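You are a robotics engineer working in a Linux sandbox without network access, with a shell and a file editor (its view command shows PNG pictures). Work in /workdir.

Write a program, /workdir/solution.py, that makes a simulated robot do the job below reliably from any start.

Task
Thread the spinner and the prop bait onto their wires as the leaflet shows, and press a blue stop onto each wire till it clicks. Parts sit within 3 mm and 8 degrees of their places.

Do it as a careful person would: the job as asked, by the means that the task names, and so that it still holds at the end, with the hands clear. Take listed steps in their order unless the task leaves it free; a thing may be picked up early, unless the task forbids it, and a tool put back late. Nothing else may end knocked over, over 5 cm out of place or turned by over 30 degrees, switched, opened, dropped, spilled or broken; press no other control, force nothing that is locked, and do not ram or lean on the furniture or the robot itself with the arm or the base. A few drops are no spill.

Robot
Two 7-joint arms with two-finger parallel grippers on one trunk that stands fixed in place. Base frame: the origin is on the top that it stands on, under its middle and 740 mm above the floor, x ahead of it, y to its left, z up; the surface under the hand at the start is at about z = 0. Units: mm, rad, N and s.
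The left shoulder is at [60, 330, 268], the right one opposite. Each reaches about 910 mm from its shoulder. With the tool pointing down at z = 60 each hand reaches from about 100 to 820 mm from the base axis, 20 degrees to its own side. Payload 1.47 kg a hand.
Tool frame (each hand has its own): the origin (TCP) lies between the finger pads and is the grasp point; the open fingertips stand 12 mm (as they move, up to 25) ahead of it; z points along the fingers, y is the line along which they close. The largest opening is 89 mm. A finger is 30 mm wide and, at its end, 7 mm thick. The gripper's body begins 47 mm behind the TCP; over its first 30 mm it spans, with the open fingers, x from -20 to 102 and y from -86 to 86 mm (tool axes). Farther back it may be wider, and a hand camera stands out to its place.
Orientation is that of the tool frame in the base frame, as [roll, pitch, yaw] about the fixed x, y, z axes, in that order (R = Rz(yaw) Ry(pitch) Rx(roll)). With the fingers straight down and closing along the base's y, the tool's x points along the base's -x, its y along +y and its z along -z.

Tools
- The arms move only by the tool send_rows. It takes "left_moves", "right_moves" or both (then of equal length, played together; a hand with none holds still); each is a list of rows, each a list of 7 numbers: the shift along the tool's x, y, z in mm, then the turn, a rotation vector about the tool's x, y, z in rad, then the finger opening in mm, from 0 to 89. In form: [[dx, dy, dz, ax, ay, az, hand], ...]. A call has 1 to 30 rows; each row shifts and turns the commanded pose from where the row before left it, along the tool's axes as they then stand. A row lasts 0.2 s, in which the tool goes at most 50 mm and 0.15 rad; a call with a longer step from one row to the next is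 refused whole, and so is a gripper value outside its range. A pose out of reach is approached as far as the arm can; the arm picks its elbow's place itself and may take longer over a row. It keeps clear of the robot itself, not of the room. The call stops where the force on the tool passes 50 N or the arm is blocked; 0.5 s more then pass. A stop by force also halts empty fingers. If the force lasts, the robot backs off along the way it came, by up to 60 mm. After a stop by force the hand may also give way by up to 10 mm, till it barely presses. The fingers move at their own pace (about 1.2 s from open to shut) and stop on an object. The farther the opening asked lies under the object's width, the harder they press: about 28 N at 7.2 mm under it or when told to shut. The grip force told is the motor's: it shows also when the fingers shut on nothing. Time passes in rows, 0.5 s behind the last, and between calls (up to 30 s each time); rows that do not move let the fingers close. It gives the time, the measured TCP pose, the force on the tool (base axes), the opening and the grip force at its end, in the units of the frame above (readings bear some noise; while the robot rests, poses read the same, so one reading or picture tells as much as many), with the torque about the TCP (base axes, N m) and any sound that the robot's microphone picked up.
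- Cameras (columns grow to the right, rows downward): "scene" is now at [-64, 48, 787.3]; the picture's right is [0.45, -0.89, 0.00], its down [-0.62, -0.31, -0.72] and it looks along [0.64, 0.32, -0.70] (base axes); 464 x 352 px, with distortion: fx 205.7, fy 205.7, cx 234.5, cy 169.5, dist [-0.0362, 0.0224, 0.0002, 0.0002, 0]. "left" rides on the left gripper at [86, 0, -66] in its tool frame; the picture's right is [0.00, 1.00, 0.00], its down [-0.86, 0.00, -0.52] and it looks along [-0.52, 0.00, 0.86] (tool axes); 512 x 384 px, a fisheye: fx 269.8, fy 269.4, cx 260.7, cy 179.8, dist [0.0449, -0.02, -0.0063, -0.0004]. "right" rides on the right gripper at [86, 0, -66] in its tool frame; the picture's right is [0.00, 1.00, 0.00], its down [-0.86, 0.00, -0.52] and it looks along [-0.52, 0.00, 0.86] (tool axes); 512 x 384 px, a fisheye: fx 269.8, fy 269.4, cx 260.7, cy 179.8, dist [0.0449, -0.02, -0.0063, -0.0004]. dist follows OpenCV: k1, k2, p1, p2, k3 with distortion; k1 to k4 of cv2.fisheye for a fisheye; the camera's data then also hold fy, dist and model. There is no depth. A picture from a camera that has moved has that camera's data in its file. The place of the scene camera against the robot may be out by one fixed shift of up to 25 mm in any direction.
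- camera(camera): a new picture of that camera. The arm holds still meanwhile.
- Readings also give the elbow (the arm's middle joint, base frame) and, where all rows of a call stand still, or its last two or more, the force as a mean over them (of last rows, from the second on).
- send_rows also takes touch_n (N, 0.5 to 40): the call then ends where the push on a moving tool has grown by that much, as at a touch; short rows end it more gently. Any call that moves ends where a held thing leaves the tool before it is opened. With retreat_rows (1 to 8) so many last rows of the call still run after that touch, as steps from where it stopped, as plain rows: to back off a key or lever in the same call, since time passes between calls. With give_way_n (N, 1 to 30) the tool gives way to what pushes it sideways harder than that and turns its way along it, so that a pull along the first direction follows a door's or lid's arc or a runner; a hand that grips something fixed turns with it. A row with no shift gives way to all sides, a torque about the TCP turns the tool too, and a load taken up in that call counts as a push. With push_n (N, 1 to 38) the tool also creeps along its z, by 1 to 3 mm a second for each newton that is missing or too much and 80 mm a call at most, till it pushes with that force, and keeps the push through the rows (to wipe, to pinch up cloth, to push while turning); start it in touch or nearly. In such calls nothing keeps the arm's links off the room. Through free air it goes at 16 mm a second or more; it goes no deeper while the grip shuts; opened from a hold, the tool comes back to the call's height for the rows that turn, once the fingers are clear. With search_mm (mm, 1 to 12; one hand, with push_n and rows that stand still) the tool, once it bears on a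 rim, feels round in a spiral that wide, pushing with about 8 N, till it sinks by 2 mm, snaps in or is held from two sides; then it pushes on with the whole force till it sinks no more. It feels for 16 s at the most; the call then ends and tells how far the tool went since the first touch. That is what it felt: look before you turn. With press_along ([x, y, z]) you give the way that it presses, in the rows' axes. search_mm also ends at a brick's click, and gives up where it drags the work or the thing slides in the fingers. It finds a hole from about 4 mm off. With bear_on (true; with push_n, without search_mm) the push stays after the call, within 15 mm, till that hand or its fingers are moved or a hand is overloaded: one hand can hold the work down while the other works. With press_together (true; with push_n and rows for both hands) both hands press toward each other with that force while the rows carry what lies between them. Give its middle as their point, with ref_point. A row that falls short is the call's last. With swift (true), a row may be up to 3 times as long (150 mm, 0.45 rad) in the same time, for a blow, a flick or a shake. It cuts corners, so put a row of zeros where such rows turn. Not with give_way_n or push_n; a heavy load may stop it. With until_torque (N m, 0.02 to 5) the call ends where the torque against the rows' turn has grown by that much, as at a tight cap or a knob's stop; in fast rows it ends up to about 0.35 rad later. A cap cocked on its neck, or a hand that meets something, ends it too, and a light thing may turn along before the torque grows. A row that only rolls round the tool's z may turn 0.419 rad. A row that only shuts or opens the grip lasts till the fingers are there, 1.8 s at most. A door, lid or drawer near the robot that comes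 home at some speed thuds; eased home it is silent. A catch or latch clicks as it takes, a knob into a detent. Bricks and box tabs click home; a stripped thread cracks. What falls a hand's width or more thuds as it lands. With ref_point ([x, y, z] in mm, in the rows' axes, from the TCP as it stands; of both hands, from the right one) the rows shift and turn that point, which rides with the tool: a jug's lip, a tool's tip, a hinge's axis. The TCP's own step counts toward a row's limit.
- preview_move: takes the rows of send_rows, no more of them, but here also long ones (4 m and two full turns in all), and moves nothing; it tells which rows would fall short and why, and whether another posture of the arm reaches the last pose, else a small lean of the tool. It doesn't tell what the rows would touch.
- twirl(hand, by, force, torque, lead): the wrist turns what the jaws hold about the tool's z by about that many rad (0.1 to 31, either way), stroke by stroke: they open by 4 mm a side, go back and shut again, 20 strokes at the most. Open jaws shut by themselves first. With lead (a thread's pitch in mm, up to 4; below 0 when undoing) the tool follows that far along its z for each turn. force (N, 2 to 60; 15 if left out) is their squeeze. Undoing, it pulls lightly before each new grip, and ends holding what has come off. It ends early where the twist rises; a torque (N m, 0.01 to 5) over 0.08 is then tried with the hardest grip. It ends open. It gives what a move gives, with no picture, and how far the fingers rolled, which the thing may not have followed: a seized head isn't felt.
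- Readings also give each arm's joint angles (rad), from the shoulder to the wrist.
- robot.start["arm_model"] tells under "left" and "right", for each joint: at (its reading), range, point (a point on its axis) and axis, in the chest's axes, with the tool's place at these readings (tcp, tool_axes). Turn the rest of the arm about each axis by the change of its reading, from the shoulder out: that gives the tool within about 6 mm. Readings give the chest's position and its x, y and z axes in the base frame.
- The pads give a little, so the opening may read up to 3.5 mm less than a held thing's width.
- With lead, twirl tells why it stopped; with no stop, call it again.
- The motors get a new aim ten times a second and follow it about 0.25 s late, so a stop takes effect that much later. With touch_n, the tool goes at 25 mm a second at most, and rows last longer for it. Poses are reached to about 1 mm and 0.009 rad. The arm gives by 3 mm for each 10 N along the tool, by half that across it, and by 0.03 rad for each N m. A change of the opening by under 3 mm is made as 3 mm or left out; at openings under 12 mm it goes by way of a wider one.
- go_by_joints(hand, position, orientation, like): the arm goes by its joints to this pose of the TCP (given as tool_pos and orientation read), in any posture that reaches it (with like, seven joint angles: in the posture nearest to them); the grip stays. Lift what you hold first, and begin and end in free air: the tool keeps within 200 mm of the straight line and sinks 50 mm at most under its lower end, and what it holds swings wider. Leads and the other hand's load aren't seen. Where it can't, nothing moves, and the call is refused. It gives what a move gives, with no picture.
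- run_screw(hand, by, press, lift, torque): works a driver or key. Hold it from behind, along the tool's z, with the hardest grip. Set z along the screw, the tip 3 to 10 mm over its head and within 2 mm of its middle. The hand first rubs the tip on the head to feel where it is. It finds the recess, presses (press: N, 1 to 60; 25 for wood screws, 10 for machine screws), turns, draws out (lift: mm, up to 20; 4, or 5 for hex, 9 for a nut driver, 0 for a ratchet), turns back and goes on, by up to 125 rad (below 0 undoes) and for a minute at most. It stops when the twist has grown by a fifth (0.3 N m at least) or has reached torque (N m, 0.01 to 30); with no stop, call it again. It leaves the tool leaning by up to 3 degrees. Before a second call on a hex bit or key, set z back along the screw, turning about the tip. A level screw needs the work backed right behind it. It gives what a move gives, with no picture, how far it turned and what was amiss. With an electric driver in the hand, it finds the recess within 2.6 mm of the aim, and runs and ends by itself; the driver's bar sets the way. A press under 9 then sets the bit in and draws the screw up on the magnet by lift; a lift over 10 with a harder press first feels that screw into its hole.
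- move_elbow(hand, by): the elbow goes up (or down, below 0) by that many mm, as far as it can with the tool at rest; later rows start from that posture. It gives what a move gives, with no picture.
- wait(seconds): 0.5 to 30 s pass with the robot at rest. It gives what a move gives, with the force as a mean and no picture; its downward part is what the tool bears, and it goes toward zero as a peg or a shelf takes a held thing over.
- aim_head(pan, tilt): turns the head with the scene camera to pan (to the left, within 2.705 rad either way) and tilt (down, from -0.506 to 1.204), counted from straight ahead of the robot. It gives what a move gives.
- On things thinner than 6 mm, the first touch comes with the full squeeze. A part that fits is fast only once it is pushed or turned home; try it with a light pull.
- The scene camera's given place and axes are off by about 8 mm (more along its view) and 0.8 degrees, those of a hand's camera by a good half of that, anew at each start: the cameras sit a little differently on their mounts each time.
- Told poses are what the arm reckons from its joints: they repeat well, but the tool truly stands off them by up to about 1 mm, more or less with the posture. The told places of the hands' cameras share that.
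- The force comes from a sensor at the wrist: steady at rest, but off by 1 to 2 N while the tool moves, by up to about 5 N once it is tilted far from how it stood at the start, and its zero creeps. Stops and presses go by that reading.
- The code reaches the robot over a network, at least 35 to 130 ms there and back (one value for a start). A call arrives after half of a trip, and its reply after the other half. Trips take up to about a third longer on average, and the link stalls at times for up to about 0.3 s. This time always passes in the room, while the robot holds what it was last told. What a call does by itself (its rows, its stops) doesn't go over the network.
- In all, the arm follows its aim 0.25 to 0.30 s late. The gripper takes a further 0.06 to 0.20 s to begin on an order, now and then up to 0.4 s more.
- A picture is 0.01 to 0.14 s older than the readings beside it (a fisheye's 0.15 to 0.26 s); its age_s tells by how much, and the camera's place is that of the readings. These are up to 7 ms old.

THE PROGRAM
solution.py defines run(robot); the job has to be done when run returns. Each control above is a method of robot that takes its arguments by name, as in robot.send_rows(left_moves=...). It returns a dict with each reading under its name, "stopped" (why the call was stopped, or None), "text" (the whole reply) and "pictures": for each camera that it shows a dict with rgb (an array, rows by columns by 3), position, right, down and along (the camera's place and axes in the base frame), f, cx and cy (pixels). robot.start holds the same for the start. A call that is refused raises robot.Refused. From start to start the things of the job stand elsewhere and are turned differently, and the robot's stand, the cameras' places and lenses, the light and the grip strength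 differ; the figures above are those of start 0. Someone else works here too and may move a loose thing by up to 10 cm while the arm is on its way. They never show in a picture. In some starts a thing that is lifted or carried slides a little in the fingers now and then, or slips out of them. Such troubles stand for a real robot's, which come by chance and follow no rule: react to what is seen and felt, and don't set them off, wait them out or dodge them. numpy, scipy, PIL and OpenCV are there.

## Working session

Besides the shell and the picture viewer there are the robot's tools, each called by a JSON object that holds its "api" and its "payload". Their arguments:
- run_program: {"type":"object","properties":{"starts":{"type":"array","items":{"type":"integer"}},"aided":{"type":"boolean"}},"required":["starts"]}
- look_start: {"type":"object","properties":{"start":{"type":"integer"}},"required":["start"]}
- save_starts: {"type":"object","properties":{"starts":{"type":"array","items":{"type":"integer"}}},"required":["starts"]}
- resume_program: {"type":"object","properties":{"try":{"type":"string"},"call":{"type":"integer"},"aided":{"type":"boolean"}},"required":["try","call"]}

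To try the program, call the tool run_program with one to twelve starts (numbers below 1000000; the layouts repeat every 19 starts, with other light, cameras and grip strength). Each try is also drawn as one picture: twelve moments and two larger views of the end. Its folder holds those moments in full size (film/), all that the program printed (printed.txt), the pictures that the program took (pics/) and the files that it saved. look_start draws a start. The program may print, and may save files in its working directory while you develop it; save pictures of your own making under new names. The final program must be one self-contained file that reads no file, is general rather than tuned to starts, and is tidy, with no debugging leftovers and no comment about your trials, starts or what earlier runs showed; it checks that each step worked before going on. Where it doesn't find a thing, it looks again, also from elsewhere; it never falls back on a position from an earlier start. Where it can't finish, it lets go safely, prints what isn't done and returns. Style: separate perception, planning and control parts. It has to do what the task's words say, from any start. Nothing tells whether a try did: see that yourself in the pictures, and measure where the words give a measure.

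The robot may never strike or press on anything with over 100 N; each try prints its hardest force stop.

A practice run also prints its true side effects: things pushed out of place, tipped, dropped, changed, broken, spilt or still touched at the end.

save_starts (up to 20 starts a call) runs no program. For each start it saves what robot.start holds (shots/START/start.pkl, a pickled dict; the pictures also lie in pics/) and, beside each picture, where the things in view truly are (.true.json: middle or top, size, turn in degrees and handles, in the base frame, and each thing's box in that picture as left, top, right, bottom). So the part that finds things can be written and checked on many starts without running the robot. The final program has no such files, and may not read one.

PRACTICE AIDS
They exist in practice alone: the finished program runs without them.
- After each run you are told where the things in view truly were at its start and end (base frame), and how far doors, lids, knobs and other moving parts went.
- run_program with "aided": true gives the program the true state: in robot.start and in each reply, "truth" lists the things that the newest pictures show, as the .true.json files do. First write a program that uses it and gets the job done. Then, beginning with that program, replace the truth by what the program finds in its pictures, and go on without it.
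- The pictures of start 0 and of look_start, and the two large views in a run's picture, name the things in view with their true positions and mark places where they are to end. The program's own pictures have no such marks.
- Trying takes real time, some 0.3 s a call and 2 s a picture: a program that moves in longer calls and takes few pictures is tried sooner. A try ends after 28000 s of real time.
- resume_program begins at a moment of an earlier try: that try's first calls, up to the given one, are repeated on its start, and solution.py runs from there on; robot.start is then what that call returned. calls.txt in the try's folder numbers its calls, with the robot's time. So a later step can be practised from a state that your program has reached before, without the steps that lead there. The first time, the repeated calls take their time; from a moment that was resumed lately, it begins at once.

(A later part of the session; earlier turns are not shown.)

```bash
cd /workdir; cat src/h_find.py
```

```text
FAINT_BELIEF, LEAST_BELIEF, FIRM_BELIEF = 0.45, 0.68, 0.85
RESTING_HEIGHT = 48.0       # the middle of a loose part lies lower, unless the part hangs on a wire


def trace(image, view, points, directions, reach, ridge=False):
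    """Looks across lines for a rising edge, or for a thin line. Gives the pixels found, the normals, the contrast."""
    pixels = view.project(points)
    tangents = unit(view.project(points + 0.1 * directions) - pixels)
    normals = np.stack([-tangents[:, 1], tangents[:, 0]], 1)
    across = np.arange(-reach - 3.5, reach + 3.6, 0.25)
    lines = pixels[:, None] + across[:, None] * normals[:, None]
    profiles = np.mean([sample(image, lines + along * tangents[:, None]) for along in (-1, 0, 1)], 0)
    if ridge:
        left, middle, right = profiles[:, :-24], profiles[:, 12:-12], profiles[:, 24:]
        response = np.linalg.norm(middle - (left + right) / 2, axis=-1) - 0.5 * np.linalg.norm(left - right, axis=-1)
    else:
        response = 4 * ndimage.gaussian_filter1d(profiles, 2, axis=1, order=1)[:, 12:-12]
    rows, peak = np.arange(len(points)), response.argmax(1)
    inner = np.clip(peak, 1, response.shape[1] - 2)
    a, b, c = (response[rows, inner + k] for k in (-1, 0, 1))
    offset = across[12:-12][inner] + 0.25 * np.clip((a - c) / (2 * (a - 2 * b + c) - 1e-9), -1, 1)
    return pixels + normals * offset[:, None], normals, np.where(peak == inner, b, 0)


@dataclass
class Trace:
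    """Model points, in the holder's frame or the tool's, with where one view shows their lines to be."""
    view: View
    points: np.ndarray
    pixels: np.ndarray
    normals: np.ndarray
    doubt: float
    on_hand: bool = False

    def misfit(self, holder_pose, mount):
        seat = mount.inverse() if self.on_hand else (self.view.tool @ mount).inverse() @ holder_pose
        return ((self.view.lens.project(seat.apply(self.points)) - self.pixels) * self.normals).sum(1) / self.doubt


def trace_fingers(view, reach):
    points, directions = finger_outline(view.opening)
    pixels, normals, contrast = trace(view.grey, view, view.tool.apply(points), directions @ view.tool.R.T, reach)
    good = contrast > 6
    return Trace(view, points[good], pixels[good], normals[good], 0.35, on_hand=True)


def trace_plate(view, holder, reach):
    """The edges of the plate's top, where its grey gives way to the wood that its sides mirror."""
    points, directions = [], []
    for axis, side in itertools.product((0, 1), (1, -1)):
        out = np.eye(3)[axis] * side
        along = np.cross(UP, out)
        spread = np.arange(6 - holder.HALF[1 - axis], holder.HALF[1 - axis] - 5, 6.0)
        points.append(out * holder.HALF[axis] + holder.TOP * UP + np.outer(spread, along))
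        directions.append(np.tile(along, (len(spread), 1)))
    points, directions = np.vstack(points), np.vstack(directions)
    world = holder.pose.apply(points)
    pixels, normals, contrast = trace(view.warmth, view, world, directions @ holder.pose.R.T, reach)
    good = (contrast > 3) & (sample(view.clear, pixels + 4 * normals) * sample(view.clear, pixels - 4 * normals) > 0.9)
    good &= sample(view.member("plain"), pixels - 3 * normals) > 0.6
    return Trace(view, points[good], pixels[good], normals[good], 0.9)


def trace_wire(view, holder, wire, bare_from, reach):
    world = holder.on_wire(wire, np.arange(wire.tip - 2, bare_from + 6, -3.0))
    if len(world):
        steps = np.linalg.norm(view.project(world + UP) - view.project(world), axis=1)
        world = world[view.sees(world) & (steps > 0.22)]
    if not len(world):
        return Trace(view, np.zeros((0, 3)), np.zeros((0, 2)), np.zeros((0, 2)), 1.0)
    pixels, normals, contrast = trace(view.rgb, view, world, np.tile(UP, (len(world), 1)), reach, ridge=True)
    good = (contrast > 9) & (sample(view.clear, pixels + 4 * normals) * sample(view.clear, pixels - 4 * normals) > 0.9)
    return Trace(view, holder.pose.local(world[good]), pixels[good], normals[good], 0.45)


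def adjust(traces, holder, mount, mount_doubt):
    """Fits the holder's place, and the camera's seat within its doubt, to the traces."""
    def poses(x):
        return (holder.pose @ flat_pose(x[:2], x[2] / 100), mount @ Pose(x[3:6], turn(x[6:] / 1000)))

    def residuals(x):
        return np.concatenate([line.misfit(*poses(x)) for line in traces] + [x / np.append([9, 9, 9], mount_doubt)])

    fit = least_squares(residuals, np.zeros(9), loss="cauchy", f_scale=1.5, max_nfev=25)
    holder_pose, mount = poses(fit.x)
    return Holder(holder_pose), mount, int((np.abs(fit.fun[:-9]) < 1.5).sum())


def seat_camera(eye, finger_views):
    """Finds where the camera sits from the fingers that it sees."""
    nowhere = Holder(flat_pose((0, 0), 0))
    start = eye.mount

    def edginess(shift):
        eye.mount = start @ Pose(np.array(shift, float), np.eye(3))
        return sum(np.minimum(trace(view.grey, view, view.tool.apply(finger_outline(view.opening)[0]),
                                    finger_outline(view.opening)[1] @ view.tool.R.T, 2.5)[2], 15).sum()
                   for view in finger_views)

    shift = max(itertools.product(range(-10, 11, 2), range(-10, 11, 2), range(-18, 19, 6)), key=edginess)
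    eye.mount = start @ Pose(np.array(shift, float), np.eye(3))
    for reach in (5, 3, 2):
        _, eye.mount, _ = adjust([trace_fingers(view, reach) for view in finger_views], nowhere, eye.mount,
                                 [8, 8, 12, 9, 9, 9])


def measure_holder(scene, views, finger_views=()):
    """Fits the holder to its edges and wires, and with views of the fingers the camera's seat as well.

    Gives the holder and the number of points that bear it out."""
    holder, eye, support = scene.holder, views[0].eye, 0
    for reach in (6, 3, 2):
        traces = [trace_plate(view, holder, reach) for view in views]
        if reach < 6:
            traces += [trace_wire(view, holder, wire, scene.stack_top(wire), reach + 0.5)
                       for view in views for wire in WIRES]
        traces += [trace_fingers(view, 2) for view in finger_views]
        holder, mount, support = adjust(traces, holder, eye.mount, [6, 6, 6, 12, 12, 12] if finger_views else [1e-3] * 6)
        if finger_views:
            eye.mount = mount
    return holder, support


def find_holder(plan, yaws):
    """The plate is a grey oblong in the wood, with two dark clamps. Which end is which is left open."""
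    plain = plan.layer(lambda view: view.member("plain"), Holder.TOP)
    x, y = Holder.HALF
    terms = [(1.0, rim_boxes(x - 8, y - 8, 0, 8)), (0.5, [(-x, x, -y, y)]), (-1.0, rim_boxes(x, y, 2, 10))]
    score, pose = plan.placements([(plain, terms)], yaws)[0]
    return Holder(pose) if score > 0.95 else None


def orient_holder(holder, views):
    """Turns the holder so that the labels lie toward its -y, and the wire that stands higher toward its x."""
    def evidence(pose):
        labels = pose.apply(np.vstack([grid_points(np.arange(x - 20, x + 20), np.arange(-32, -25), [Holder.TOP])
                                       for x in (-50, 50)]))
        stub = Holder(pose).on_wire(PROP_BAIT, np.arange(SPINNER.tip + 3, PROP_BAIT.tip - 1, 2.0))
        ink = [sample(view.ink, view.project(labels)).mean() for view in views if view.sees(labels).mean() > 0.9]
        line = [np.minimum(trace(view.rgb, view, stub, np.tile(UP, (len(stub), 1)), 1.5, True)[2], 20).mean()
                for view in views if view.sees(stub).all()]
        return np.median(ink or [0]) / 0.3, np.median(line or [0]) / 40

    turned = holder.pose @ flat_pose((0, 0), math.pi)
    return Holder(max((holder.pose, turned), key=lambda pose: sum(evidence(pose))))


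def find_boards(plan):
    """Boards are lighter than the bench and cast a shadow on it. Gives the job's own, and another job's."""
    def relief(view):
        fine = np.clip(view.light - cv2.GaussianBlur(view.light, (0, 0), 6), -0.08, 0.08)
        return fine * (1 - cv2.dilate(view.member("plain"), disc(5)))

    def oblongs(half, count):
        terms = [(sign / 2, rim_boxes(*half, *band)[pair]) for sign, band in ((1, (-6, 0)), (-1, (0, 6)))
                 for pair in (slice(0, 2), slice(2, 4))]
        found = plan.placements([(layer, terms)], np.arange(0, math.pi, 0.025), count, (230, 115))
        return [pose for score, pose in found if score > 0.05]

    layer, boards = plan.layer(relief, Board.TOP), []
    for pose in oblongs(Board.HALF, 2):
        choices = [Board(pose @ flat_pose((0, 0), yaw), pins) for yaw in (0, math.pi) for pins in Board.PATTERNS]
        boards.append(max(choices, key=lambda board: pin_evidence(board, plan.views)))
        layer[boards[-1].covers(np.dstack([plan.places, layer]), 10)] = 0
    return boards, next((OtherBoard(pose) for pose in oblongs(OtherBoard.HALF, 1)), None)


def pin_evidence(board, views):
    total = 0.0
    for place in board.pin_places(Board.TOP + 4):
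        dots = [sample(cv2.dilate(view.ink, disc(7)), view.project(place)) for view in views if view.sees(place)]
        total += min(0.3, np.median(dots or [0.1])) - 0.1
    return total


def find_leaflet(plan):
    """The leaflet's front edge parts the wood from paper with print on it."""
    plain = plan.layer(lambda view: view.member("plain"), 0)
    wood = plan.layer(lambda view: ramp(np.linalg.norm(view.chroma - WOOD_CHROMA, axis=2), 0.07, 0.04), 0)
    ink = plan.layer(lambda view: view.ink * view.member("plain"), 0)
    w = Leaflet.HALF_WIDTH
    pattern = [(plain, [(1.0, [(-w, w, 0, 12)])]),
               (wood, [(1.0, [(-w, w, -12, 0)]), (0.3, [(-w - 20, -w, 0, 10), (w, w + 20, 0, 10)])]),
               (np.minimum(cv2.blur(ink, (15, 15)), 0.05), [(12.0, [(-w, w, 30, 110)])])]
    score, pose = plan.placements(pattern, np.arange(0, 2 * math.pi, 0.03))[0]
    return Leaflet(pose) if score > 2.15 else None


def find_cloth(plan):
    """Points over any broad heap of blue cloth."""
    heap = cv2.morphologyEx((plan.layer(lambda view: view.member("blue"), 40) > 0.35).astype(np.uint8),
                            cv2.MORPH_OPEN, disc(40 / plan.cell))
    places = plan.places[::2, ::2][heap[::2, ::2] > 0]
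    return np.vstack([np.column_stack([places, np.full(len(places), z)]) for z in (45, 90)])


def find_scene(views, finger_views):
    """All but the parts; None if the holder is not in the views. Also refines the camera's seat."""
    centre = np.mean([view.camera.p for view in views], 0) + [40, 0, 0]
    fine, coarse = Plan(views, centre, 440, 2.0), Plan(views, centre, 440, 3.0)
    holder = find_holder(fine, np.arange(0, math.pi, 0.04))
    if holder is None:
        return None
    scene = Scene(holder, [], None, find_leaflet(coarse), find_cloth(coarse))
    scene.holder = orient_holder(measure_holder(scene, views)[0], views)
    scene.holder = measure_holder(scene, views, finger_views)[0]
    scene.boards, scene.other_board = find_boards(fine)
    return scene


def find_holder_again(scene, views):
    """The holder where it was or, if it has been moved, near by; None if the views do not show it."""
    if not views:
        return None
    holder, support = measure_holder(scene, views)
    DBG('support', support)
    if support < 45:
        found = find_holder(Plan(views, scene.holder.pose.p, 220, 2.0), scene.holder.yaw + np.arange(-1.5, 1.5, 0.04))
        if found:
            holder, support = measure_holder(replace(scene, holder=found), views)
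    return holder if support >= 45 else None


def sights(kind, views, scene):
    """The views as they tell this kind of part from its ground, each with a mask of where it cannot."""
    holder, threaded, pairs = scene.holder, [part.pose.apply(part.kind.outline) for part in scene.threaded()], []
    for view in views:
        hidden = cv2.dilate(view.outline_mask(threaded), disc(5))
        if kind.colour == "plain":
            top = view.shadow([holder.plate(-2.0)]) * (1 - cv2.dilate(view.outline_mask(holder.fittings), disc(3)))
            faces = [holder.plate(1.5, z) for z in (0, holder.TOP / 2, holder.TOP)]
            grey = np.maximum(view.shadow(faces + (scene.leaflet.faces if scene.leaflet else [])),
                              view.outline_mask(holder.fittings))
            view, hidden = view.against(top), np.maximum(hidden, grey - top)
        pairs.append((view, hidden))
    return pairs


def spots_of(kind, sight, scene):
    """Places where several views agree on a blob of the part's colour and size."""
    views = [view for view, _ in sight]
    maps = [cv2.GaussianBlur(view.member(kind.colour), (0, 0), 1.5) for view in views]
    section = ConvexHull(kind.skin[:, :2]).volume
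    spots = []
    for view, hidden in sight:
        mask = view.member(kind.colour) * view.clear * (1 - hidden)
        if scene.leaflet:
            mask *= 1 - view.shadow(scene.leaflet.faces)
        mask = cv2.morphologyEx((mask > 0.5).astype(np.uint8), cv2.MORPH_OPEN, disc(3))
        _, _, stats, centres = cv2.connectedComponentsWithStats(cv2.morphologyEx(mask, cv2.MORPH_CLOSE, disc(3)))
        for area, pixel in zip(stats[1:, cv2.CC_STAT_AREA], centres[1:]):
            foot = view.on_level(pixel, 0)
            size = area / view.scale(foot) ** 2
            if not 0.15 * section < size < 5 * section or unit(view.camera.p - foot)[2] < 0.5:
                continue
            heights = np.arange(3, RESTING_HEIGHT, 2.0)
            places = np.array([view.on_level(pixel, z) for z in heights])
            seen = np.array([other.sees(places) for other in views])
            shares = np.array([sample(share, other.project(places)) for other, share in zip(views, maps)])
            support = (shares * seen).sum(0) / (seen.sum(0) + 0.3)
            best = np.argmax(support - 0.002 * np.abs(heights - scene.ground(foot) - kind.colour_centre[2]))
            if support[best] > 0.3 and scene.may_hold_parts(places[best]):
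                spots.append((support[best] * min(3, seen[:, best].sum()), places[best]))
    kept = []
    for _, place in sorted(spots, key=lambda spot: -spot[0]):
        if all(norm((place - other)[:2]) > 0.5 * kind.radius + 6 for other in kept):
            kept.append(place)
    return kept + spots_on_wires(kind, sight, scene)


def spots_on_wires(kind, sight, scene):
    """Places over the stacks where the views agree on the part's colour."""
    spots = []
    for wire in WIRES:
        places = scene.holder.on_wire(wire, np.arange(scene.stack_top(wire) + 10, wire.tip + kind.height / 2, 2.0))
        if len(places):
            seen = np.array([sample(view.clear * (1 - hidden), view.project(places)) > 0.9 for view, hidden in sight])
            shares = np.array([sample(view.member(kind.colour), view.project(places)) for view, _ in sight])
            support = ndimage.gaussian_filter1d((shares * seen).sum(0) / (seen.sum(0) + 0.6), kind.height / 8)
            spots += [places[support.argmax()]] * bool(support.max() > 0.4)
    return spots


def patches_of(kind, sight, middle, most):
    """Patches from the views that show this place best."""
    ring = middle + kind.radius * 0.7 * np.array([heading(a) for a in np.arange(0, 6, 0.8)] + [UP * 0])
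    shown = [(view.sees(ring).mean(), view, hidden) for view, hidden in sight]
    shown = sorted((entry for entry in shown if entry[0] > 0.5), key=lambda entry: -entry[0] * entry[1].scale(middle))
    patches = [Patch(view, kind, middle, hidden) for _, view, hidden in shown[:most]]
    return [patch for patch in patches if len(patch.pixels) > 20]


def belief(part, scene):
    """How well a fit bears out that this is the part, and that it rests on the bench or on what the job uses."""
    if scene.caught_on(part):
        return part.match / part.kind.usual_match - 0.1
    above = np.percentile(part.skin[:, 2] - scene.ground(part.skin), 1)
    leeway = 12.0 if part.kind is PROPELLER else 4.0
    return float(part.match / part.kind.usual_match - 0.04 * max(0.0, above - leeway, -above - 8))


def fit_part(kind, patches, spot, scene, rounds):
    """The part at a spot by its colour or, as wings may mirror the wood, by its edges."""
    if spot[2] > RESTING_HEIGHT:
        return fit_hanging(kind, patches, spot)
    fit = fit_resting(kind, patches, spot, rounds)
    if kind.winged and belief(fit, scene) < FIRM_BELIEF:
        by_rims = fit_rims(kind, [patch.view for patch in patches], spot, scene.ground(spot))
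        if belief(by_rims, scene) > FAINT_BELIEF:
            again = fit_resting(kind, patches, by_rims.pose.apply(kind.colour_centre), rounds)
            fit = again if again.cost < fit.cost else fit
            if len(patches) > 2 and belief(fit, scene) < min(FIRM_BELIEF, belief(by_rims, scene) + 0.1):
                return replace(by_rims, match=min(by_rims.match, 0.98 * FIRM_BELIEF * kind.usual_match))
    return fit


def find_parts(kinds, views, scene, known=(), least=LEAST_BELIEF):
    """The likeliest parts of these kinds, as many of each as it is listed, apart from those already known."""
    def taken(place, parts):
        return any(cKDTree(part.skin).query(place)[0] < 5 or norm(part.middle - place) < 11 for part in parts)

    fits = []
    for kind in dict.fromkeys(kinds):
        sight = sights(kind, views, scene)
        for place in spots_of(kind, sight, scene):
            patches = [] if taken(place, known) else patches_of(kind, sight, place, 4)
            if patches:
                fits.append(fit_part(kind, patches, place, scene, rounds=3))
    wanted, parts = list(kinds), []
    for fit in sorted(fits, key=lambda fit: -belief(fit, scene)):
        decoys = [decoy for decoy in scene.decoys if decoy.kind is fit.kind and belief(fit, scene) < FIRM_BELIEF]
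        if fit.kind in wanted and belief(fit, scene) > least and not taken(fit.middle, parts + decoys + list(known)):
            wanted.remove(fit.kind)
            parts.append(settled(fit, scene))
    return parts


def settled(part, scene):
    """A part that stands nearly straight is set straight, and one that is nearly on a top is set on it."""
    R, sign = part.pose.R, np.sign(part.axis[2])
    if not any(part.kind.rest_tilts) and angle_between(part.axis, sign * UP) < (0.14 if part.kind.winged else 0.09):
        R = turn_onto(part.axis, sign * UP) @ R
    part = replace(part, pose=Pose(part.middle - R @ part.kind.middle, R))
    lowest = part.skin[:, 2].min()
    above = lowest - scene.ground(part.middle)
    seats = [boss for board in scene.boards for boss in board.bosses_under(part.middle)]
    if not seats or part.kind is not PROPELLER:
        seats.append(0.0)
    above -= min(seats, key=lambda seat: abs(above - seat))
    DBG('settled', part.kind.name, 'above', round(float(above), 1))
    if not -7 < above < (6.5 if part.kind is SKIRT else 4.5):
        above = min(lowest, 0.0)
    return replace(part, pose=part.pose.shifted(-above * UP))


def bears_out(patch, part):
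    """Whether this one view shows the part where it is fitted."""
    both, either = patch.agreement(part.pose)
    return both > 0.6 * part.kind.usual_match * either or (
        part.kind.winged and rim_strength(part.kind, part.pose.p[None], part.pose.R[None], [patch.view]).mean() > 0.3)


def find_again(part, views, scene):
    """The part from close by, if the newest view still shows it where it was."""
    kind, centre = part.kind, part.pose.apply(part.kind.colour_centre)
    sight = sights(kind, views, scene)
    for place in [place for place in spots_of(kind, sight, scene) if norm((place - centre)[:2]) < 9] + [centre]:
        patches = patches_of(kind, sight, place, len(views))
        if patches:
            fit = fit_part(kind, patches, place, scene, rounds=6)
            DBG('again', kind.name, fit.middle, fit.axis, round(belief(fit, scene), 2), len(patches))
            if belief(fit, scene) > LEAST_BELIEF and all(bears_out(patch, fit) for patch in patches if patch.view is sight[-1][0]):
                backward = kind is STOP and bore_evidence(fit, views) < 0
                DBG('bore', round(bore_evidence(fit, views), 2)) if kind is STOP else 0
                return settled(replace(fit, pose=fit.flipped) if backward else fit, scene)
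    return None


def bore_evidence(stop, views):
    """Above nil where close views show a stop's bore at its foot and none at its top; below nil if the other way."""
    total, offsets = 0.0, grid_points((-0.8, 0, 0.8), (-0.8, 0, 0.8), [0])[:, None]
    for view, (z, end) in itertools.product(views, ((0, -1), (STOP.height, 1))):
        centre = stop.pose.apply(z * UP)
        facing = end * stop.axis @ unit(view.camera.p - centre)
        if facing > 0.45 and view.scale(centre) > 0.95 and view.sees(centre):
            ring, hole = (np.log(sample(view.rgb[..., 2], view.project(stop.pose.apply(offsets + circle))) + 4)
                          for circle in (lathe((z, 3.3)), lathe((z, 0.9))))
            total -= end * facing * ((np.percentile(ring, 30, axis=1) - hole.mean(1)).max() - 0.13)
    return total


def outlines_of(shapes, pose, view):
    """Pixels along the outlines of these convex pieces, and the normals there."""
    pixels, normals = [], []
    for shape in shapes:
        hull = cv2.convexHull(view.project(pose.apply(shape)).astype(np.float32))[:, 0]
        for a, b in zip(hull, np.roll(hull, -1, 0)):
            count = max(1, round(norm(b - a)))
            pixels.append(a + np.outer(np.arange(count) + 0.5, b - a) / count)
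            normals.append(np.tile(unit(b - a)[::-1] * [1, -1], (count, 1)))
    return np.vstack(pixels), np.vstack(normals)


def contours_of(kind, pose, view):
    """The outlines of a part's pieces, and of the end that faces the camera with its bore."""
    end = 1 if pose.R[:, 2] @ (view.camera.p - pose.apply(kind.middle)) > 0 else -1
    z = kind.height * (end + 1) / 2
    rim = kind.outline[np.abs(kind.outline[:, 2] - z) < 1e-6]
    shapes = list(kind.pieces) + [mark for mark in kind.marks if kind is SKIRT] + [rim]
    if end in kind.mouths or kind is SKIRT:
        shapes += [lathe((z, MOUTH_RADIUS))] * 2
    return outlines_of(shapes, pose, view)


def find_slide(kind, held, pad, views):
    """How far a held part has slid across the line of sight, in the tool frame."""
    across = frame_along(pad - views[0].eye.mount.p)[:, 0]
    slides = np.arange(-11, 11.1, 0.2)
    score = -0.15 * np.abs(slides) * len(views)
    for view in views:
        pixels, normals = contours_of(kind, view.tool @ held, view)
        shifts = view.project(view.tool.apply(pad + np.outer(slides, across))) - view.project(view.tool.apply(pad))
        score += (edge_strength(view, pixels + shifts[:, None], normals) * np.abs(normals[:, 1])).sum(1)
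    score = ndimage.gaussian_filter1d(score, 2.5)
    DBG_SLIDE(kind, slides, score)
    return across * slides[score.argmax()]


def find_yaw(part, views):
    """The turn of a threaded part about its wire, from the edges along its wings or round its eyes."""
    kind = part.kind
    rims = [wing[:24] for wing in kind.pieces[1:]] + [eye[10:] for eye in kind.marks]

    def edginess(yaw):
        pose, total = Pose(part.pose.p, turn(UP * yaw)), 0.0
        for view, rim in itertools.product(views, rims):
            points = pose.apply(rim)
            along = unit(view.project(np.roll(points, -1, 0)) - view.project(np.roll(points, 1, 0)))
            strength = edge_strength(view, view.project(points), along[:, ::-1] * [1, -1])
            total += strength[np.hypot(rim[:, 0], rim[:, 1]) > 10].sum()
        return total

    if kind.winged:
        return max(np.arange(0, kind.yaw_period, 0.02), key=edginess)
    patches = [Patch(view, kind, part.middle) for view in views]
    return min(np.arange(0, kind.yaw_period, 0.04), key=lambda yaw: sum(
        np.square(patch.misfit(Pose(part.pose.p, turn(UP * yaw)))).sum() for patch in patches))


def shows(part, views):
    """Whether the part's colour fills its outline and, as grey things may lie behind a grey part, edges run along it."""
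    kind, filling, edges = part.kind, [], []
    for view in views:
        patch = Patch(view, kind, part.middle)
        filling.extend(patch.colour[patch.render(part.pose, patch.blur)[0] > 0.9])
        strength = edge_strength(view, *outlines_of(kind.pieces[1:] or kind.pieces, part.pose, view))
        edges.extend(strength[strength != 0])
    DBG('shows', len(edges), len(filling) and round(float(np.mean(filling)), 2), len(edges) and round(float(np.percentile(edges, 30)), 2))
    return (len(filling) > 30 and len(edges) > 25 and np.mean(filling) > 0.5
            and (kind.colour != "plain" or np.percentile(edges, 30) > 0.25))


def find_on_wire(kind, wire, scene, views):
    """The wire's next part, if the views show it on its seat."""
    part = scene.seated(kind, wire, scene.holder.yaw)
    views = [view for view in views if view.sees(part.middle)]
    if views and kind.yaw_period:
        part = scene.seated(kind, wire, find_yaw(part, views))
    DBG('on wire', kind.name, round(math.degrees(part.yaw)))
    return part if shows(part, views) else None
```

```bash
cd /workdir; cat src/k_kinematics.py src/l_space.py src/p_arm.py
```

```text
# ======================================================================================
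# Planning
# ======================================================================================

class Kinematics:
    """One arm's chain, worked on many postures at once."""

    def __init__(self, model, chest):
        self.at = np.array(model["at"])
        self.low, self.high = np.array(model["range"]).T
        self.points = chest.apply(model["point"])
        self.axes = unit(np.array(model["axis"]) @ chest.R.T)
        axes = Rotation.from_matrix(np.array(model["tool_axes"]).T).as_matrix()
        self.tool = chest @ Pose(np.array(model["tcp"]), axes)
        self.shoulder = self.points[0]
        self._skew = np.array([np.cross(np.eye(3), a) for a in self.axes])

    def chain(self, q):
        """Joint points (n, 7, 3), joint axes (n, 7, 3), tool places (n, 3) and tool axes (n, 3, 3)."""
        change = np.atleast_2d(q) - self.at
        R, t = np.tile(np.eye(3), (len(change), 1, 1)), np.zeros((len(change), 3))
        points, axes = [], []
        for i, K in enumerate(self._skew):
            points.append(R @ self.points[i] + t)
            axes.append(R @ self.axes[i])
            a = change[:, i, None, None]
            R = R @ (np.eye(3) + np.sin(a) * K + (1 - np.cos(a)) * (K @ K))
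            t = points[-1] - R @ self.points[i]
        return np.stack(points, 1), np.stack(axes, 1), R @ self.tool.p + t, R @ self.tool.R

    def pose(self, q):
        _, _, p, R = self.chain(q)
        return Pose(p[0], R[0])

    def may_reach(self, tool, spare=0.0):
        """A quick test that rules out poses for which the arm is too short."""
        return norm(tool.p - 247 * tool.R[:, 2] - self.shoulder) < 722 + spare

    def jacobian(self, points, axes, p):
        return np.concatenate([np.cross(axes, p[:, None] - points) / 300, axes], 2).transpose(0, 2, 1)

    def solve(self, p, R, q, rounds=40, margin=0.06):
        """Postures near q for the tool poses (p, R), and which of them get there."""
        q = np.array(np.atleast_2d(q), float)
        p, R = np.broadcast_to(p, (len(q), 3)), np.broadcast_to(R, (len(q), 3, 3))
        done = np.zeros(len(q), bool)
        for _ in range(rounds):
            live = np.flatnonzero(~done)
            if not len(live):
                break
            points, axes, tool_p, tool_R = self.chain(q[live])
            error = np.hstack([(p[live] - tool_p) / 300, rotvec_of(R[live] @ tool_R.transpose(0, 2, 1))])
            size = np.linalg.norm(error, axis=1)
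            done[live] = size < 1e-3
            J = self.jacobian(points, axes, tool_p)
            damping = (1e-4 + 0.05 * size * size)[:, None, None] * np.eye(6)
            step = (J.transpose(0, 2, 1) @ np.linalg.solve(J @ J.transpose(0, 2, 1) + damping, error[..., None]))[..., 0]
            step *= np.minimum(1, 0.5 / np.maximum(np.abs(step).max(1), 1e-9))[:, None]
            q[live] = np.clip(q[live] + step, self.low + margin, self.high - margin)
        return q, done

    def track(self, q, start, goal):
        """The postures in which a straight move ends, and how much faster than the tool a joint goes on the way.

        That pace is infinite where the arm falls short or a joint comes near its end.
        """
        pace, before = np.zeros(len(q)), start
        for pose in in_steps((start, goal), 35, 0.14):
            previous, (q, done) = q, self.solve(pose.p, pose.R, q, 12, 0.0)
            done &= ((q > self.low + 0.08) & (q < self.high - 0.08)).all(1)
            distance, angle = before.gap(pose)
            rate = np.abs(q - previous).max(1) / max(0.05, math.hypot(distance / 300, angle))
            pace, before = np.maximum(pace, np.where(done, rate, np.inf)), pose
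        return q, pace

    def dexterity(self, q):
        """The Jacobian's least singular value: near 0 the arm cannot move some way."""
        points, axes, p, _ = self.chain(q)
        return np.linalg.svd(self.jacobian(points, axes, p), compute_uv=False)[:, -1]

    def seeds(self, place):
        """Postures to start a search from: the elbow up and swung to either side, the wrist in its several ways."""
        azimuth = azimuth_of(place - self.shoulder)
        wrists = ((0, 0.5, 0), (0, -0.6, 0), (1.5, 0.8, -1.5), (-1.5, 0.8, 1.5),
                  (0, 0.8, 2.5), (0, 0.8, -2.5), (1.5, 0.8, 1.5), (-1.5, 0.8, -1.5))
        return np.array([(swing - azimuth, 0.3, -swing, 2.0, *wrist)
                         for swing in (-1.0, -0.5, 0.0, 0.5, 1.0) for wrist in wrists])


def segment_distance(points, a, b):
    """Distances (n, m) of m points from n segments."""
    ab = (b - a)[:, None]
    ap = points[None] - a[:, None]
    along = np.clip((ap * ab).sum(-1) / np.maximum((ab * ab).sum(-1), 1e-9), 0, 1)
    return np.linalg.norm(ap - along[..., None] * ab, axis=-1)


class Space:
    """What stands on the bench, as points on its surfaces, and the room that is left for the arm."""

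    PALM_MARGIN = 4.0

    def __init__(self, kinematics, scene, but):
        self.kinematics, self.wall_room = kinematics, scene.wall_room
        self.points = points = scene.obstacles(but)
        self.tree = cKDTree(points)
        self.coarse = self._thinned(points, 5.0)
        self.tall = self._thinned(points[points[:, 2] > 45], 12.0)

    @staticmethod
    def _thinned(points, cell):
        points = points[np.argsort(-points[:, 2])]
        return points[np.unique(np.floor(points / cell), axis=0, return_index=True)[1]]

    def finger_room(self, tool, opening):
        near = self.points[self.tree.query_ball_point(tool.apply([0, 0, -10]), 45 + opening / 2 + 20)]
        if not len(near):
            return 20.0
        return float(min(20.0, box_distance(tool.local(near), finger_boxes(opening)).min()))

    def palm_room(self, tool, opening):
        boxes = np.concatenate([PALM_BOXES, finger_boxes(opening)[[3, 7]]])
        corners = tool.apply(box_corners(boxes).reshape(-1, 3))
        room = min(corners[:, 2].min(), self.wall_room(np.vstack([corners, tool.apply([0, 0, 40])])).min())
        local = tool.local(self.coarse)
        near = local[(np.abs(local - [25, 0, -110]) < [110, 110, 105]).all(1)]
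        if len(near):
            room = min(room, box_distance(near, boxes).min())
        return float(min(20.0, room - self.PALM_MARGIN))

    def hand_room(self, tool, opening):
        return min(self.finger_room(tool, opening), self.palm_room(tool, opening))

    def load_room(self, points):
        return float(min(20.0, points[:, 2].min(), self.tree.query(points, distance_upper_bound=20)[0].min()))

    def arm_room(self, q):
        """For each posture, how far the links from the shoulder to the flange stay from everything."""
        points, axes, p, R = self.kinematics.chain(q)
        shoulder, elbow, wrist = points[:, 1], points[:, 3], points[:, 5]
        back, side = axes[:, 4], axes[:, 5]
        forearm, fork = wrist + 320 * back, wrist + 160 * back
        bow, housing = wrist + 70 * back + 52 * side, wrist + 54 * side
        head, flange = p - 250 * R[:, :, 2], p - 195 * R[:, :, 2]
        links = [(shoulder, elbow, 75), (elbow, forearm, 62), (forearm, fork, 48), (fork, wrist, 43), (fork, bow, 43),
                 (bow, housing, 43), (wrist - 16 * side, housing, 45), (wrist, head, 46), (wrist, flange, 42),
                 (head, flange, 43)]
        room = np.full(len(p), np.inf)
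        for a, b, radius in links:
            room = np.minimum(room, np.min([a[:, 2] - 20, b[:, 2] - 20, self.wall_room(a), self.wall_room(b)], 0) - radius)
            if len(self.tall) and min(a[:, 2].min(), b[:, 2].min()) < self.tall[:, 2].max() + radius + 40:
                room = np.minimum(room, segment_distance(self.tall, a, b).min(1) - radius)
        return np.minimum(room, 40.0)


# ======================================================================================
# Control
# ======================================================================================

class Slipped(Exception):
    """The part has left the fingers."""


class Unfinished(Exception):
    """A step that cannot be done."""


def reading_pose(reading, hand):
    return Pose(np.array(reading[hand + "_tool_pos"], float),
                Rotation.from_euler("xyz", reading[hand + "_orientation"]).as_matrix())


class Arm:
    """One arm with its gripper and camera. It keeps track of the commanded pose, on which all rows build."""

    def __init__(self, robot, hand):
        self.robot, self.hand, self.reading = robot, hand, robot.start
        chest = Pose(np.array(self.reading["chest position"]), np.array(self.reading["chest axes"]).T)
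        self.kinematics = Kinematics(self.reading["arm_model"][hand], chest)
        self.eye = Eye()
        self.aim = self.pose
        self.asked_opening = min(89.0, self.opening)
        self.held_width = None
        self.clicked = False

    @property
    def pose(self):
        return reading_pose(self.reading, self.hand)

    @property
    def joints(self):
        return np.array(self.reading[self.hand + "_joint angles"])

    @property
    def force(self):
        return np.array(self.reading[self.hand + "_force"])

    @property
    def opening(self):
        return float(self.reading[self.hand + "_opening"])

    def _note(self, reading):
        self.reading = reading
        self.clicked |= any(word in str(reading.get("heard")) for word in ("click", "snap"))
        DBG('heard', reading["heard"]) if reading.get("heard") else 0
        if self.held_width and (self.opening < min(self.held_width - 4.5, 7.0) or "left the tool" in str(reading["stopped"])):
            DBG('SLIPPED', self.opening, self.pose.p, reading["stopped"])
            self.held_width, self.aim = None, self.pose
            raise Slipped("the part slipped out of the fingers")

    def move(self, *goals, step=45.0, opening=None, rest=0, **guard):
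        """Goes through the goals along straight lines, then rests for so many rows. True if it got there."""
        if opening is not None:
            self.asked_opening = float(np.clip(opening, 0, 89))
        rows, last = [], self.aim
        for pose in in_steps((self.aim, *goals), step, 0.13):
            change, last = last.inverse() @ pose, pose
            rows.append([float(x) for x in (*change.p, *rotvec_of(change.R), self.asked_opening)])
        rows += [[0.0] * 6 + [self.asked_opening]] * rest
        for first in range(0, len(rows), 30):
            self._note(self.robot.send_rows(**{self.hand + "_moves": rows[first:first + 30]}, **guard))
            if self.reading["stopped"] or "out of reach" in self.reading["text"]:
                DBG('STOPPED', self.reading["stopped"]) if not guard else 0
                self.aim = self.pose
                return False
        distance, angle = self.pose.gap(last)
        gave_way = "give_way_n" in guard or (distance > 6 and norm(self.force) < 3)
        self.aim = Pose(self.pose.p, last.R) if gave_way else last
        DBG('short', round(distance, 1), round(angle, 2)) if (distance > 3 or angle > 0.04) else 0
        return distance < (7 if "give_way_n" in guard else 5) and angle < 0.04

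    def shift(self, by, **how):
        return self.move(self.aim.shifted(by), **how)

    def place(self, goal, step=10.0):
        """Moves, and then makes up for what the fingertips fall short."""
        self.move(goal, step=step, rest=2)
        for _ in range(2):
            pose = self.pose
            miss = goal.apply(PAD_POINT) - pose.apply(PAD_POINT)
            if (norm(miss) < 0.55 and goal.gap(pose)[1] < 0.012) or norm(miss) > 6:
                break
            self.move(goal @ pose.inverse() @ self.aim, rest=2)
        return self.pose.gap(goal)[0] < 2

    def grip(self, opening):
        self.held_width = None
        self.move(self.aim, opening=opening)

    def hold(self, least, most):
        """Shuts the fingers. True if they stop on something of such a width; from then on its loss is noticed."""
        self.grip(0)
        if least < self.opening < most:
            self.held_width = self.opening
        return self.held_width is not None

    def swing(self, goal, posture):
        """Goes by the joints. True if it got there."""
        try:
            self._note(self.robot.go_by_joints(
                hand=self.hand, position=[float(x) for x in goal.p], like=[float(x) for x in posture],
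                orientation=roll_pitch_yaw(goal.R)))
        except self.robot.Refused:
            DBG('refused', goal.p, posture, self.joints)
            return False
        distance, angle = self.pose.gap(goal)
        self.aim = self.pose if self.reading["stopped"] else goal
        DBG('swing off', distance, angle, posture, self.joints) if distance > 4 or np.abs(posture - self.joints).max() > 0.4 else 0
        return distance < 8 and angle < 0.06

    def look(self):
        """A view from where the arm rests."""
        picture = self.robot.camera(camera=self.hand)["pictures"][self.hand]
        view = View(picture, self.pose, self.opening, self.eye)
        DBG_VIEW(view)
        return view
```

```bash
cd /workdir; sed -n 1,300p src/m_planner.py
```

```text
TRAVEL_HEIGHT = 270.0
BORE_LEAN = math.radians(46)        # at this lean the camera looks straight down the bore of a held part
FLOOR_GAP = 1.7                     # between the fingers and what the part rests on
PAD_POINT = np.array([-10.0, 0.0, 20.0])        # about where a held part is, in the tool frame
TURNING_SLACK = 16.0                # by which the jaws open wider than a threaded part that is to be turned
# Beyond these angles the joints near their ends or wind the arm up; leaning back further, the elbow meets the trunk.
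EASY_ANGLES = np.array([(-1.7, -0.8, -1.4, 0.0, -2.3, -1.0, -2.7), (1.7, 1.5, 1.4, 2.7, 2.3, 2.0, 2.7)])
SHOULDER_LIMIT = -1.08
FOLDED_ELBOW = 2.85                 # from here on the wrist comes near the robot's body
GREATEST_PACE = 4.5                 # where a joint has to go faster, the arm leaves the foreseen way
LEAST_DEXTERITY = 0.08              # below this lie the arm's dead spots, which a move by the joints cannot cross
CARRYING_LEVELS = (36, 52, 75, 105, 140)        # for the lowest point of a hand and what it carries
# The azimuths, leans and rolls of the hand, in degrees, that are tried on a stray part: at first, and in a tight spot.
SHIFTING_GRIDS = ((range(0, 360, 15), range(-24, 61, 12), (0,)), (range(0, 360, 6), range(-36, 67, 6), (0, -12, 12)))
RELEASE_AXES = ([tool_axes(0, lean) for lean in np.radians(range(-48, 79, 6))]
                + [turn([roll, 0, 0]) @ tool_axes(0, lean)
                   for lean in np.radians(range(-48, 61, 12)) for roll in np.radians((-30, 30, -55, 55))])


def raised(pose, z=TRAVEL_HEIGHT):
    return Pose(np.array([pose.p[0], pose.p[1], max(z, pose.p[2])]), pose.R)


def facing(tool):
    """The level direction toward the camera's side of the hand."""
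    return unit(np.cross(UP, tool.R[:, 1]) * [1, 1, 0])


def lean_of(tool):
    return math.atan2(tool.R[2, 0], -tool.R[2, 2])


def holding(held, foot, yaw):
    """The tool pose that holds a part upright with its foot there."""
    return Pose(foot, turn(UP * yaw)) @ held.inverse()


def spun(pose, centre, angle):
    """The pose turned about the plumb line through the centre."""
    R = turn(UP * angle)
    return Pose(centre + R @ (pose.p - centre), R @ pose.R)


def lowest_finger(tool, opening):
    return tool.apply(box_corners(finger_boxes(opening)).reshape(-1, 3))[:, 2].min()


def cheapest(candidates, appraise, tries=30):
    """The best plan from (least cost, candidate) pairs, and its cost. appraise gives (further cost, plan or None)."""
    best, best_cost = None, math.inf
    for cost, candidate in sorted(candidates, key=lambda pair: pair[0]):
        if cost >= best_cost - 0.4 or tries <= 0:
            break
        result = appraise(candidate)
        if result and result[1] is not None and cost + result[0] < best_cost:
            best, best_cost = result[1], cost + result[0]
        if result and best is not None:
            tries -= 1 if result[1] is None else 6
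    return best, best_cost


@dataclass(frozen=True)
class Grasp:
    kind: Kind
    tool: Pose
    held: Pose              # the part in the tool frame
    pad: np.ndarray         # where the pads touch it, in the tool frame
    width: float
    opening: float
    threads: bool = True    # else it only serves to set the part down somewhere better
    hover: Pose = None
    aside: Pose = None      # a second place to look from
    posture: np.ndarray = None

    @property
    def likely_openings(self):
        """Between which openings the shut fingers have got the part as planned."""
        return (self.width - 4 if self.threads else 4.0), self.width + 3

    def at_level(self, tool, level):
        """The pose moved up or down till the lowest point of the hand and the part is at this level."""
        points = np.vstack([self.held.apply(self.kind.outline), *box_corners(finger_boxes(self.width)),
                            *box_corners(PALM_BOXES)])
        return tool.shifted((level - tool.apply(points)[:, 2].min()) * UP)

    def slid(self, by):
        return replace(self, held=self.held.shifted(by), pad=self.pad + by)

    def releases(self):
        """Costs, tool axes and tool heights for letting the part go on the bench, best so that it comes to stand."""
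        kind, axes = self.kind, np.array([self.tool.R] + RELEASE_AXES)
        ups = axes[:, 2].T
        part, fingers, palm = (-(points.reshape(-1, 3) @ ups).min(0) for points in (
            self.held.apply(kind.outline), box_corners(finger_boxes(self.opening)), box_corners(PALM_BOXES)))
        heights = np.max([part, fingers + 1, palm + 12], 0)
        cosines = self.held.R[:, 2] @ ups
        tilts = np.arccos(np.clip(np.abs(cosines) if kind.either_way_up else cosines, -1, 1))
        if kind.winged:
            costs = 8 * np.maximum(0, tilts - 0.45)
        else:
            costs = 2 * np.minimum(tilts, 0.7 + np.abs(tilts - math.pi / 2)) + 4 * np.maximum(0, tilts - math.pi / 2)
        costs += 10 * kind.soft * np.minimum(tilts, 0.6)
        return costs + (heights - part) / 6 + 1.5 * np.abs(ups[1]), axes, heights


@dataclass(frozen=True)
class Stroke:
    """Tool poses to go through, after any from which to look, starting from a posture at travelling height."""
    poses: tuple
    posture: np.ndarray
    lookouts: tuple = ()


@dataclass(frozen=True)
class Threading:
    yaw: float              # of the part
    lowest: float           # how far down the hand can carry the part's foot
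    stroke: Stroke


@dataclass
class Setbacks:
    """What has not worked so far, so that the next plan is another one."""
    grasps: list = field(default_factory=list)
    postures: list = field(default_factory=list)

    def count(self, tool):
        return sum(other.gap(tool)[0] < 45 and other.gap(tool)[1] < 0.4 for other in self.grasps)

    def near(self, part):
        return sum(norm(tool.p - part.middle) < 45 for tool in self.grasps)

    def shuns(self, q):
        return (np.abs(q[:, None] - np.reshape(self.postures, (-1, 7))).max(2) < 0.2).any(1)


class Planner:
    """Chooses poses and postures that the arm reaches and that keep it clear of what is on the bench."""

    def __init__(self, kinematics, scene, joints, setbacks, but=None):
        self.kinematics, self.scene, self.joints, self.setbacks = kinematics, scene, joints, setbacks
        self.space = Space(kinematics, scene, but)
        self.tool = kinematics.pose(joints)

    # ---- the arm ----

    def radial(self, place):
        return azimuth_of(place - self.kinematics.shoulder)

    def off_radial(self, tool):
        return abs(wrap(azimuth_of(facing(tool)) - self.radial(tool.p)))

    def follow(self, q, start, poses):
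        """For each posture, the cost of going on from its pose through these; infinite where the arm cannot."""
        kinematics, cost, live = self.kinematics, np.zeros(len(q)), np.arange(len(q))
        for before, pose in zip((start, *poses), poses):
            if not len(q):
                break
            previous, (q, pace) = q, kinematics.track(q, before, pose)
            room = self.space.arm_room(q)
            strain = (15 * np.maximum(0, 0.2 - kinematics.dexterity(q)) + np.maximum(0, 35 - room) / 8
                      + np.maximum(0, 520 - kinematics.chain(q)[0][:, 3, 2]) / 150
                      + 1.5 * np.abs(q - np.clip(q, *EASY_ANGLES)).sum(1) + 8 * np.maximum(0, q[:, 3] - FOLDED_ELBOW)
                      + np.maximum(0, pace - 2.5) + 0.3 * np.abs(q - previous).sum(1))
            good = (pace < GREATEST_PACE) & (room > 12) & (q[:, 1] > SHOULDER_LIMIT)
            cost[live] += np.where(good, strain / math.sqrt(len(poses)), np.inf)
            live, q = live[good], q[good]
        return cost

    def posture(self, poses):
        """(cost, posture or None): the best one over the first pose from which the arm can go through them all."""
        kinematics, high = self.kinematics, raised(poses[0])
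        if not all(kinematics.may_reach(pose) for pose in poses):
            return 0.0, None
        q, good = kinematics.solve(high.p, high.R, np.vstack([self.joints, kinematics.seeds(high.p)]), 40, 0.2)
        q = q[good & ~self.setbacks.shuns(q)]
        q = q[np.unique(np.round(q / 0.25), axis=0, return_index=True)[1]]
        if not len(q):
            return 0.0, None
        on_the_way = kinematics.dexterity(np.linspace(self.joints, q, 12).reshape(-1, 7)).reshape(12, -1).min(0)
        cost = (0.15 * np.abs(q - self.joints).sum(1) + 0.8 * (on_the_way < LEAST_DEXTERITY)
                + self.follow(q, high, (high, high.toward(poses[0], 0.6), *poses)))
        return (float(cost.min()), q[cost.argmin()]) if np.isfinite(cost).any() else (0.0, None)

    def stroke(self, poses, lookouts=()):
        cost, posture = self.posture(tuple(lookouts) + tuple(poses))
        return cost, None if posture is None else Stroke(tuple(poses), posture, tuple(lookouts))

    def route(self, posture, stride):
        """Postures to go by up to this one, or None. They keep the hand high and leave out the arm's dead spots."""
        kinematics, chance = self.kinematics, np.random.default_rng(len(self.setbacks.postures))
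        distance = norm(kinematics.pose(posture).p - self.tool.p)
        count = int(max(np.abs(posture - self.joints).max() / 0.7, distance / stride)) + 1
        least = min(LEAST_DEXTERITY, 0.8 * kinematics.dexterity([self.joints, posture]).min())
        for size, lift, straight in itertools.product(np.linspace(0, 1.5, 16), (0, 50, 110, 180), (True, False)):
            shares = np.linspace(0, 1, count + 1 + (lift > 0) + 2 * (size > 0))[:, None]
            elbow, wrist, *bends = min(1.0, 3 * size) * chance.normal(0, (0.6, 0.9, 0.2 * size, 0.4 * size))
            swerve = np.sin(math.pi * shares) * [elbow, bends[0], -elbow, 0, wrist, bends[1], -wrist]
            even = self.joints + shares * (posture - self.joints) + swerve
            _, _, p, R = kinematics.chain(even)
            places = np.linspace(p[0], p[-1], len(p)) if straight else p
            places[:, 2] = np.maximum(places[:, 2], TRAVEL_HEIGHT + lift)
            q = np.vstack([self.joints, kinematics.solve(places, R, even, 25, 0.15)[0][1:-1], posture])
            fine = np.vstack([np.linspace(a, b, 13)[1:] for a, b in zip(q, q[1:])])
            tools = [Pose(*pose) for pose in zip(*kinematics.chain(fine)[2:])]
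            if (np.abs(np.diff(q, axis=0)).max() < 1.5 and not self.setbacks.shuns(q[1:-1]).any()
                    and kinematics.dexterity(fine).min() > least and self.space.arm_room(fine).min() > 12
                    and fine[:, 1].min() > min(SHOULDER_LIMIT, self.joints[1]) - 0.05
                    and all(tool.p[2] > TRAVEL_HEIGHT - 22 and self.space.hand_room(tool, 40) > 10 for tool in tools)):
                return q[1:]
        return None

    def can_go(self, poses):
        """Whether the arm gets through these poses along straight lines from where it is, without much strain."""
        return self.follow(self.joints[None], self.tool, tuple(in_steps((self.tool, *poses), 60, 0.3)))[0] < 9

    def can_carry(self, grasp, poses, room):
        """Whether the hand and its part have this much room all along the way."""
        return all(self.space.load_room((tool @ grasp.held).apply(grasp.kind.outline)) > room
                   and self.space.hand_room(tool, grasp.width) > room for tool in (poses[0], *in_steps(poses, 12, 0.1)))

    def low_way(self, grasp, goals, onward):
        """Start, end and goal of a straight way that leads under or over one of the goals, or None.

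        The way is no higher than need be, so that the part cannot fall far.
        """
        ways = ((raised(self.tool, grasp.at_level(self.tool, level).p[2]), grasp.at_level(goal, level), goal)
                for level, goal in itertools.product(CARRYING_LEVELS, goals))
        free = (way for way in ways if self.can_carry(grasp, (raised(way[1], way[2].p[2]), way[1], way[0]), 10))
        return next((way for way in itertools.islice(free, 4) if self.can_go(way + onward)), None)

    def way_room(self, a, b, opening):
        count = int(norm(b.p - a.p) / 14) + 2
        return min(self.space.hand_room(a.toward(b, share), opening) for share in np.linspace(0, 1, count))

    # ---- picking ----

    @staticmethod
    def pad_points(R, height, width, opening):
        """Places on the pads for the part that keep the fingers off the floor, each with its margin to the edge."""
        slope_x, slope_y, slope_z = R[2]
        spare = height - FLOOR_GAP - abs(slope_y) * (opening / 2 + 7)
        even = min(7.5, spare / (abs(slope_x) - slope_z))
        for x, most in ((even - 15, 7.5), (-4.0, 7.5), (15 - even, 7.5), (-10.0, 5.0), (-11.9, 3.1), (11.9, 3.1)):
            depth = min(most, (spare - PAD_HALF_WIDTH * abs(slope_x) - x * slope_x) / -slope_z)
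            margin = min(depth, PAD_HALF_WIDTH - abs(x))
            if margin > 2.7:
                yield margin, np.array([x, 0.0, tip_reach(width) - depth])

    def _grasps(self, part, pose, point, R, width, cost):
        """(cost, grasp) for the ways to take the part at this point with these tool axes."""
        if R[2, 2] > -0.4 or not self.kinematics.may_reach(Pose(point - 20 * R[:, 2], R), 12.0):
            return
        rough = Pose(point, R)
        nearby = norm((self.tool.p - point)[:2]) < 35 and self.tool.p[2] < TRAVEL_HEIGHT - 30
        cost += 1.5 * (ramp(self.tool.gap(rough)[1], 0.1, 0.35) if nearby else 1.0) + 2.5 * self.setbacks.count(rough)
        cost += 1.2 * self.off_radial(rough) * math.hypot(R[0, 2], R[1, 2]) + 2 * abs(R[2, 1])
        height = point[2] - part.skin[:, 2].min()
        for slack, slack_cost in ((14, 0.0), (7, 0.7)):
            for margin, pad in self.pad_points(R, height, width, width + slack):
                tool = Pose(point - R @ pad, R)
                yield (cost + slack_cost + 0.25 * (7.5 - margin) + 0.02 * (pad[0] + PAD_HALF_WIDTH),
                       Grasp(part.kind, tool, tool.inverse() @ pose, pad, width, width + slack))

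    def _fits(self, grasp):
        """Whether the fingers find room, and meet the part nowhere but between their pads."""
        return (self.space.hand_room(grasp.tool, grasp.opening) > 0.9
                and box_distance(grasp.held.apply(grasp.kind.skin), finger_boxes(grasp.width + 2)).min() > -0.5)

    def _ways_in(self, grasp):
        """(room, hover) for the ways to bring the open fingers round the part: straight down, or along themselves."""
        tool, opening = grasp.tool, grasp.opening
        part = Part(grasp.kind, tool @ grasp.held)
        wire = self.scene.caught_on(part)
        rise = max(35.0, part.skin[:, 2].max() + 16 - lowest_finger(tool, opening),
                   wire.tip + 12 - part.skin[:, 2].min() if wire else 0.0)
        for way in [UP] + [tool.R[:, 2] / tool.R[2, 2]] * (not grasp.threads and not wire):
            hover = tool.shifted(rise * way)
            passing = min(box_distance(tool.toward(hover, share).local(part.skin), finger_boxes(opening)).min()
                          for share in (0.15, 0.35, 0.6))
            yield min(self.way_room(tool.shifted(4 * way), hover, opening), passing + 2,
                      self.way_room(hover, raised(hover), opening) - 2), hover

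    def _approach(self, grasp, out_of_reach):
        """(cost, the grasp with its way in or None), or nothing where the hand has no room."""
        tool, opening, key = grasp.tool, grasp.opening, np.round(grasp.tool.R, 2).tobytes()
        if out_of_reach.count(key) > 1 or not self._fits(grasp):
            return None
        room, hover = next((way for way in self._ways_in(grasp) if way[0] > 1.2), (0.0, None))
        if hover is None:
            return None
        for offset in (-55 * facing(tool), 50 * tool.R[:, 1], -50 * tool.R[:, 1], 45 * UP):
            aside = hover.shifted(offset + 15 * UP)
            if min(self.way_room(raised(aside), aside, opening), self.way_room(aside, hover, opening)) > 5:
                cost, posture = self.posture((aside, hover, tool))
                if posture is not None:
                    return cost + 0.5 * max(0.0, 5.5 - room), replace(grasp, hover=hover, aside=aside, posture=posture)
                if self.posture((hover, tool))[1] is None:
```

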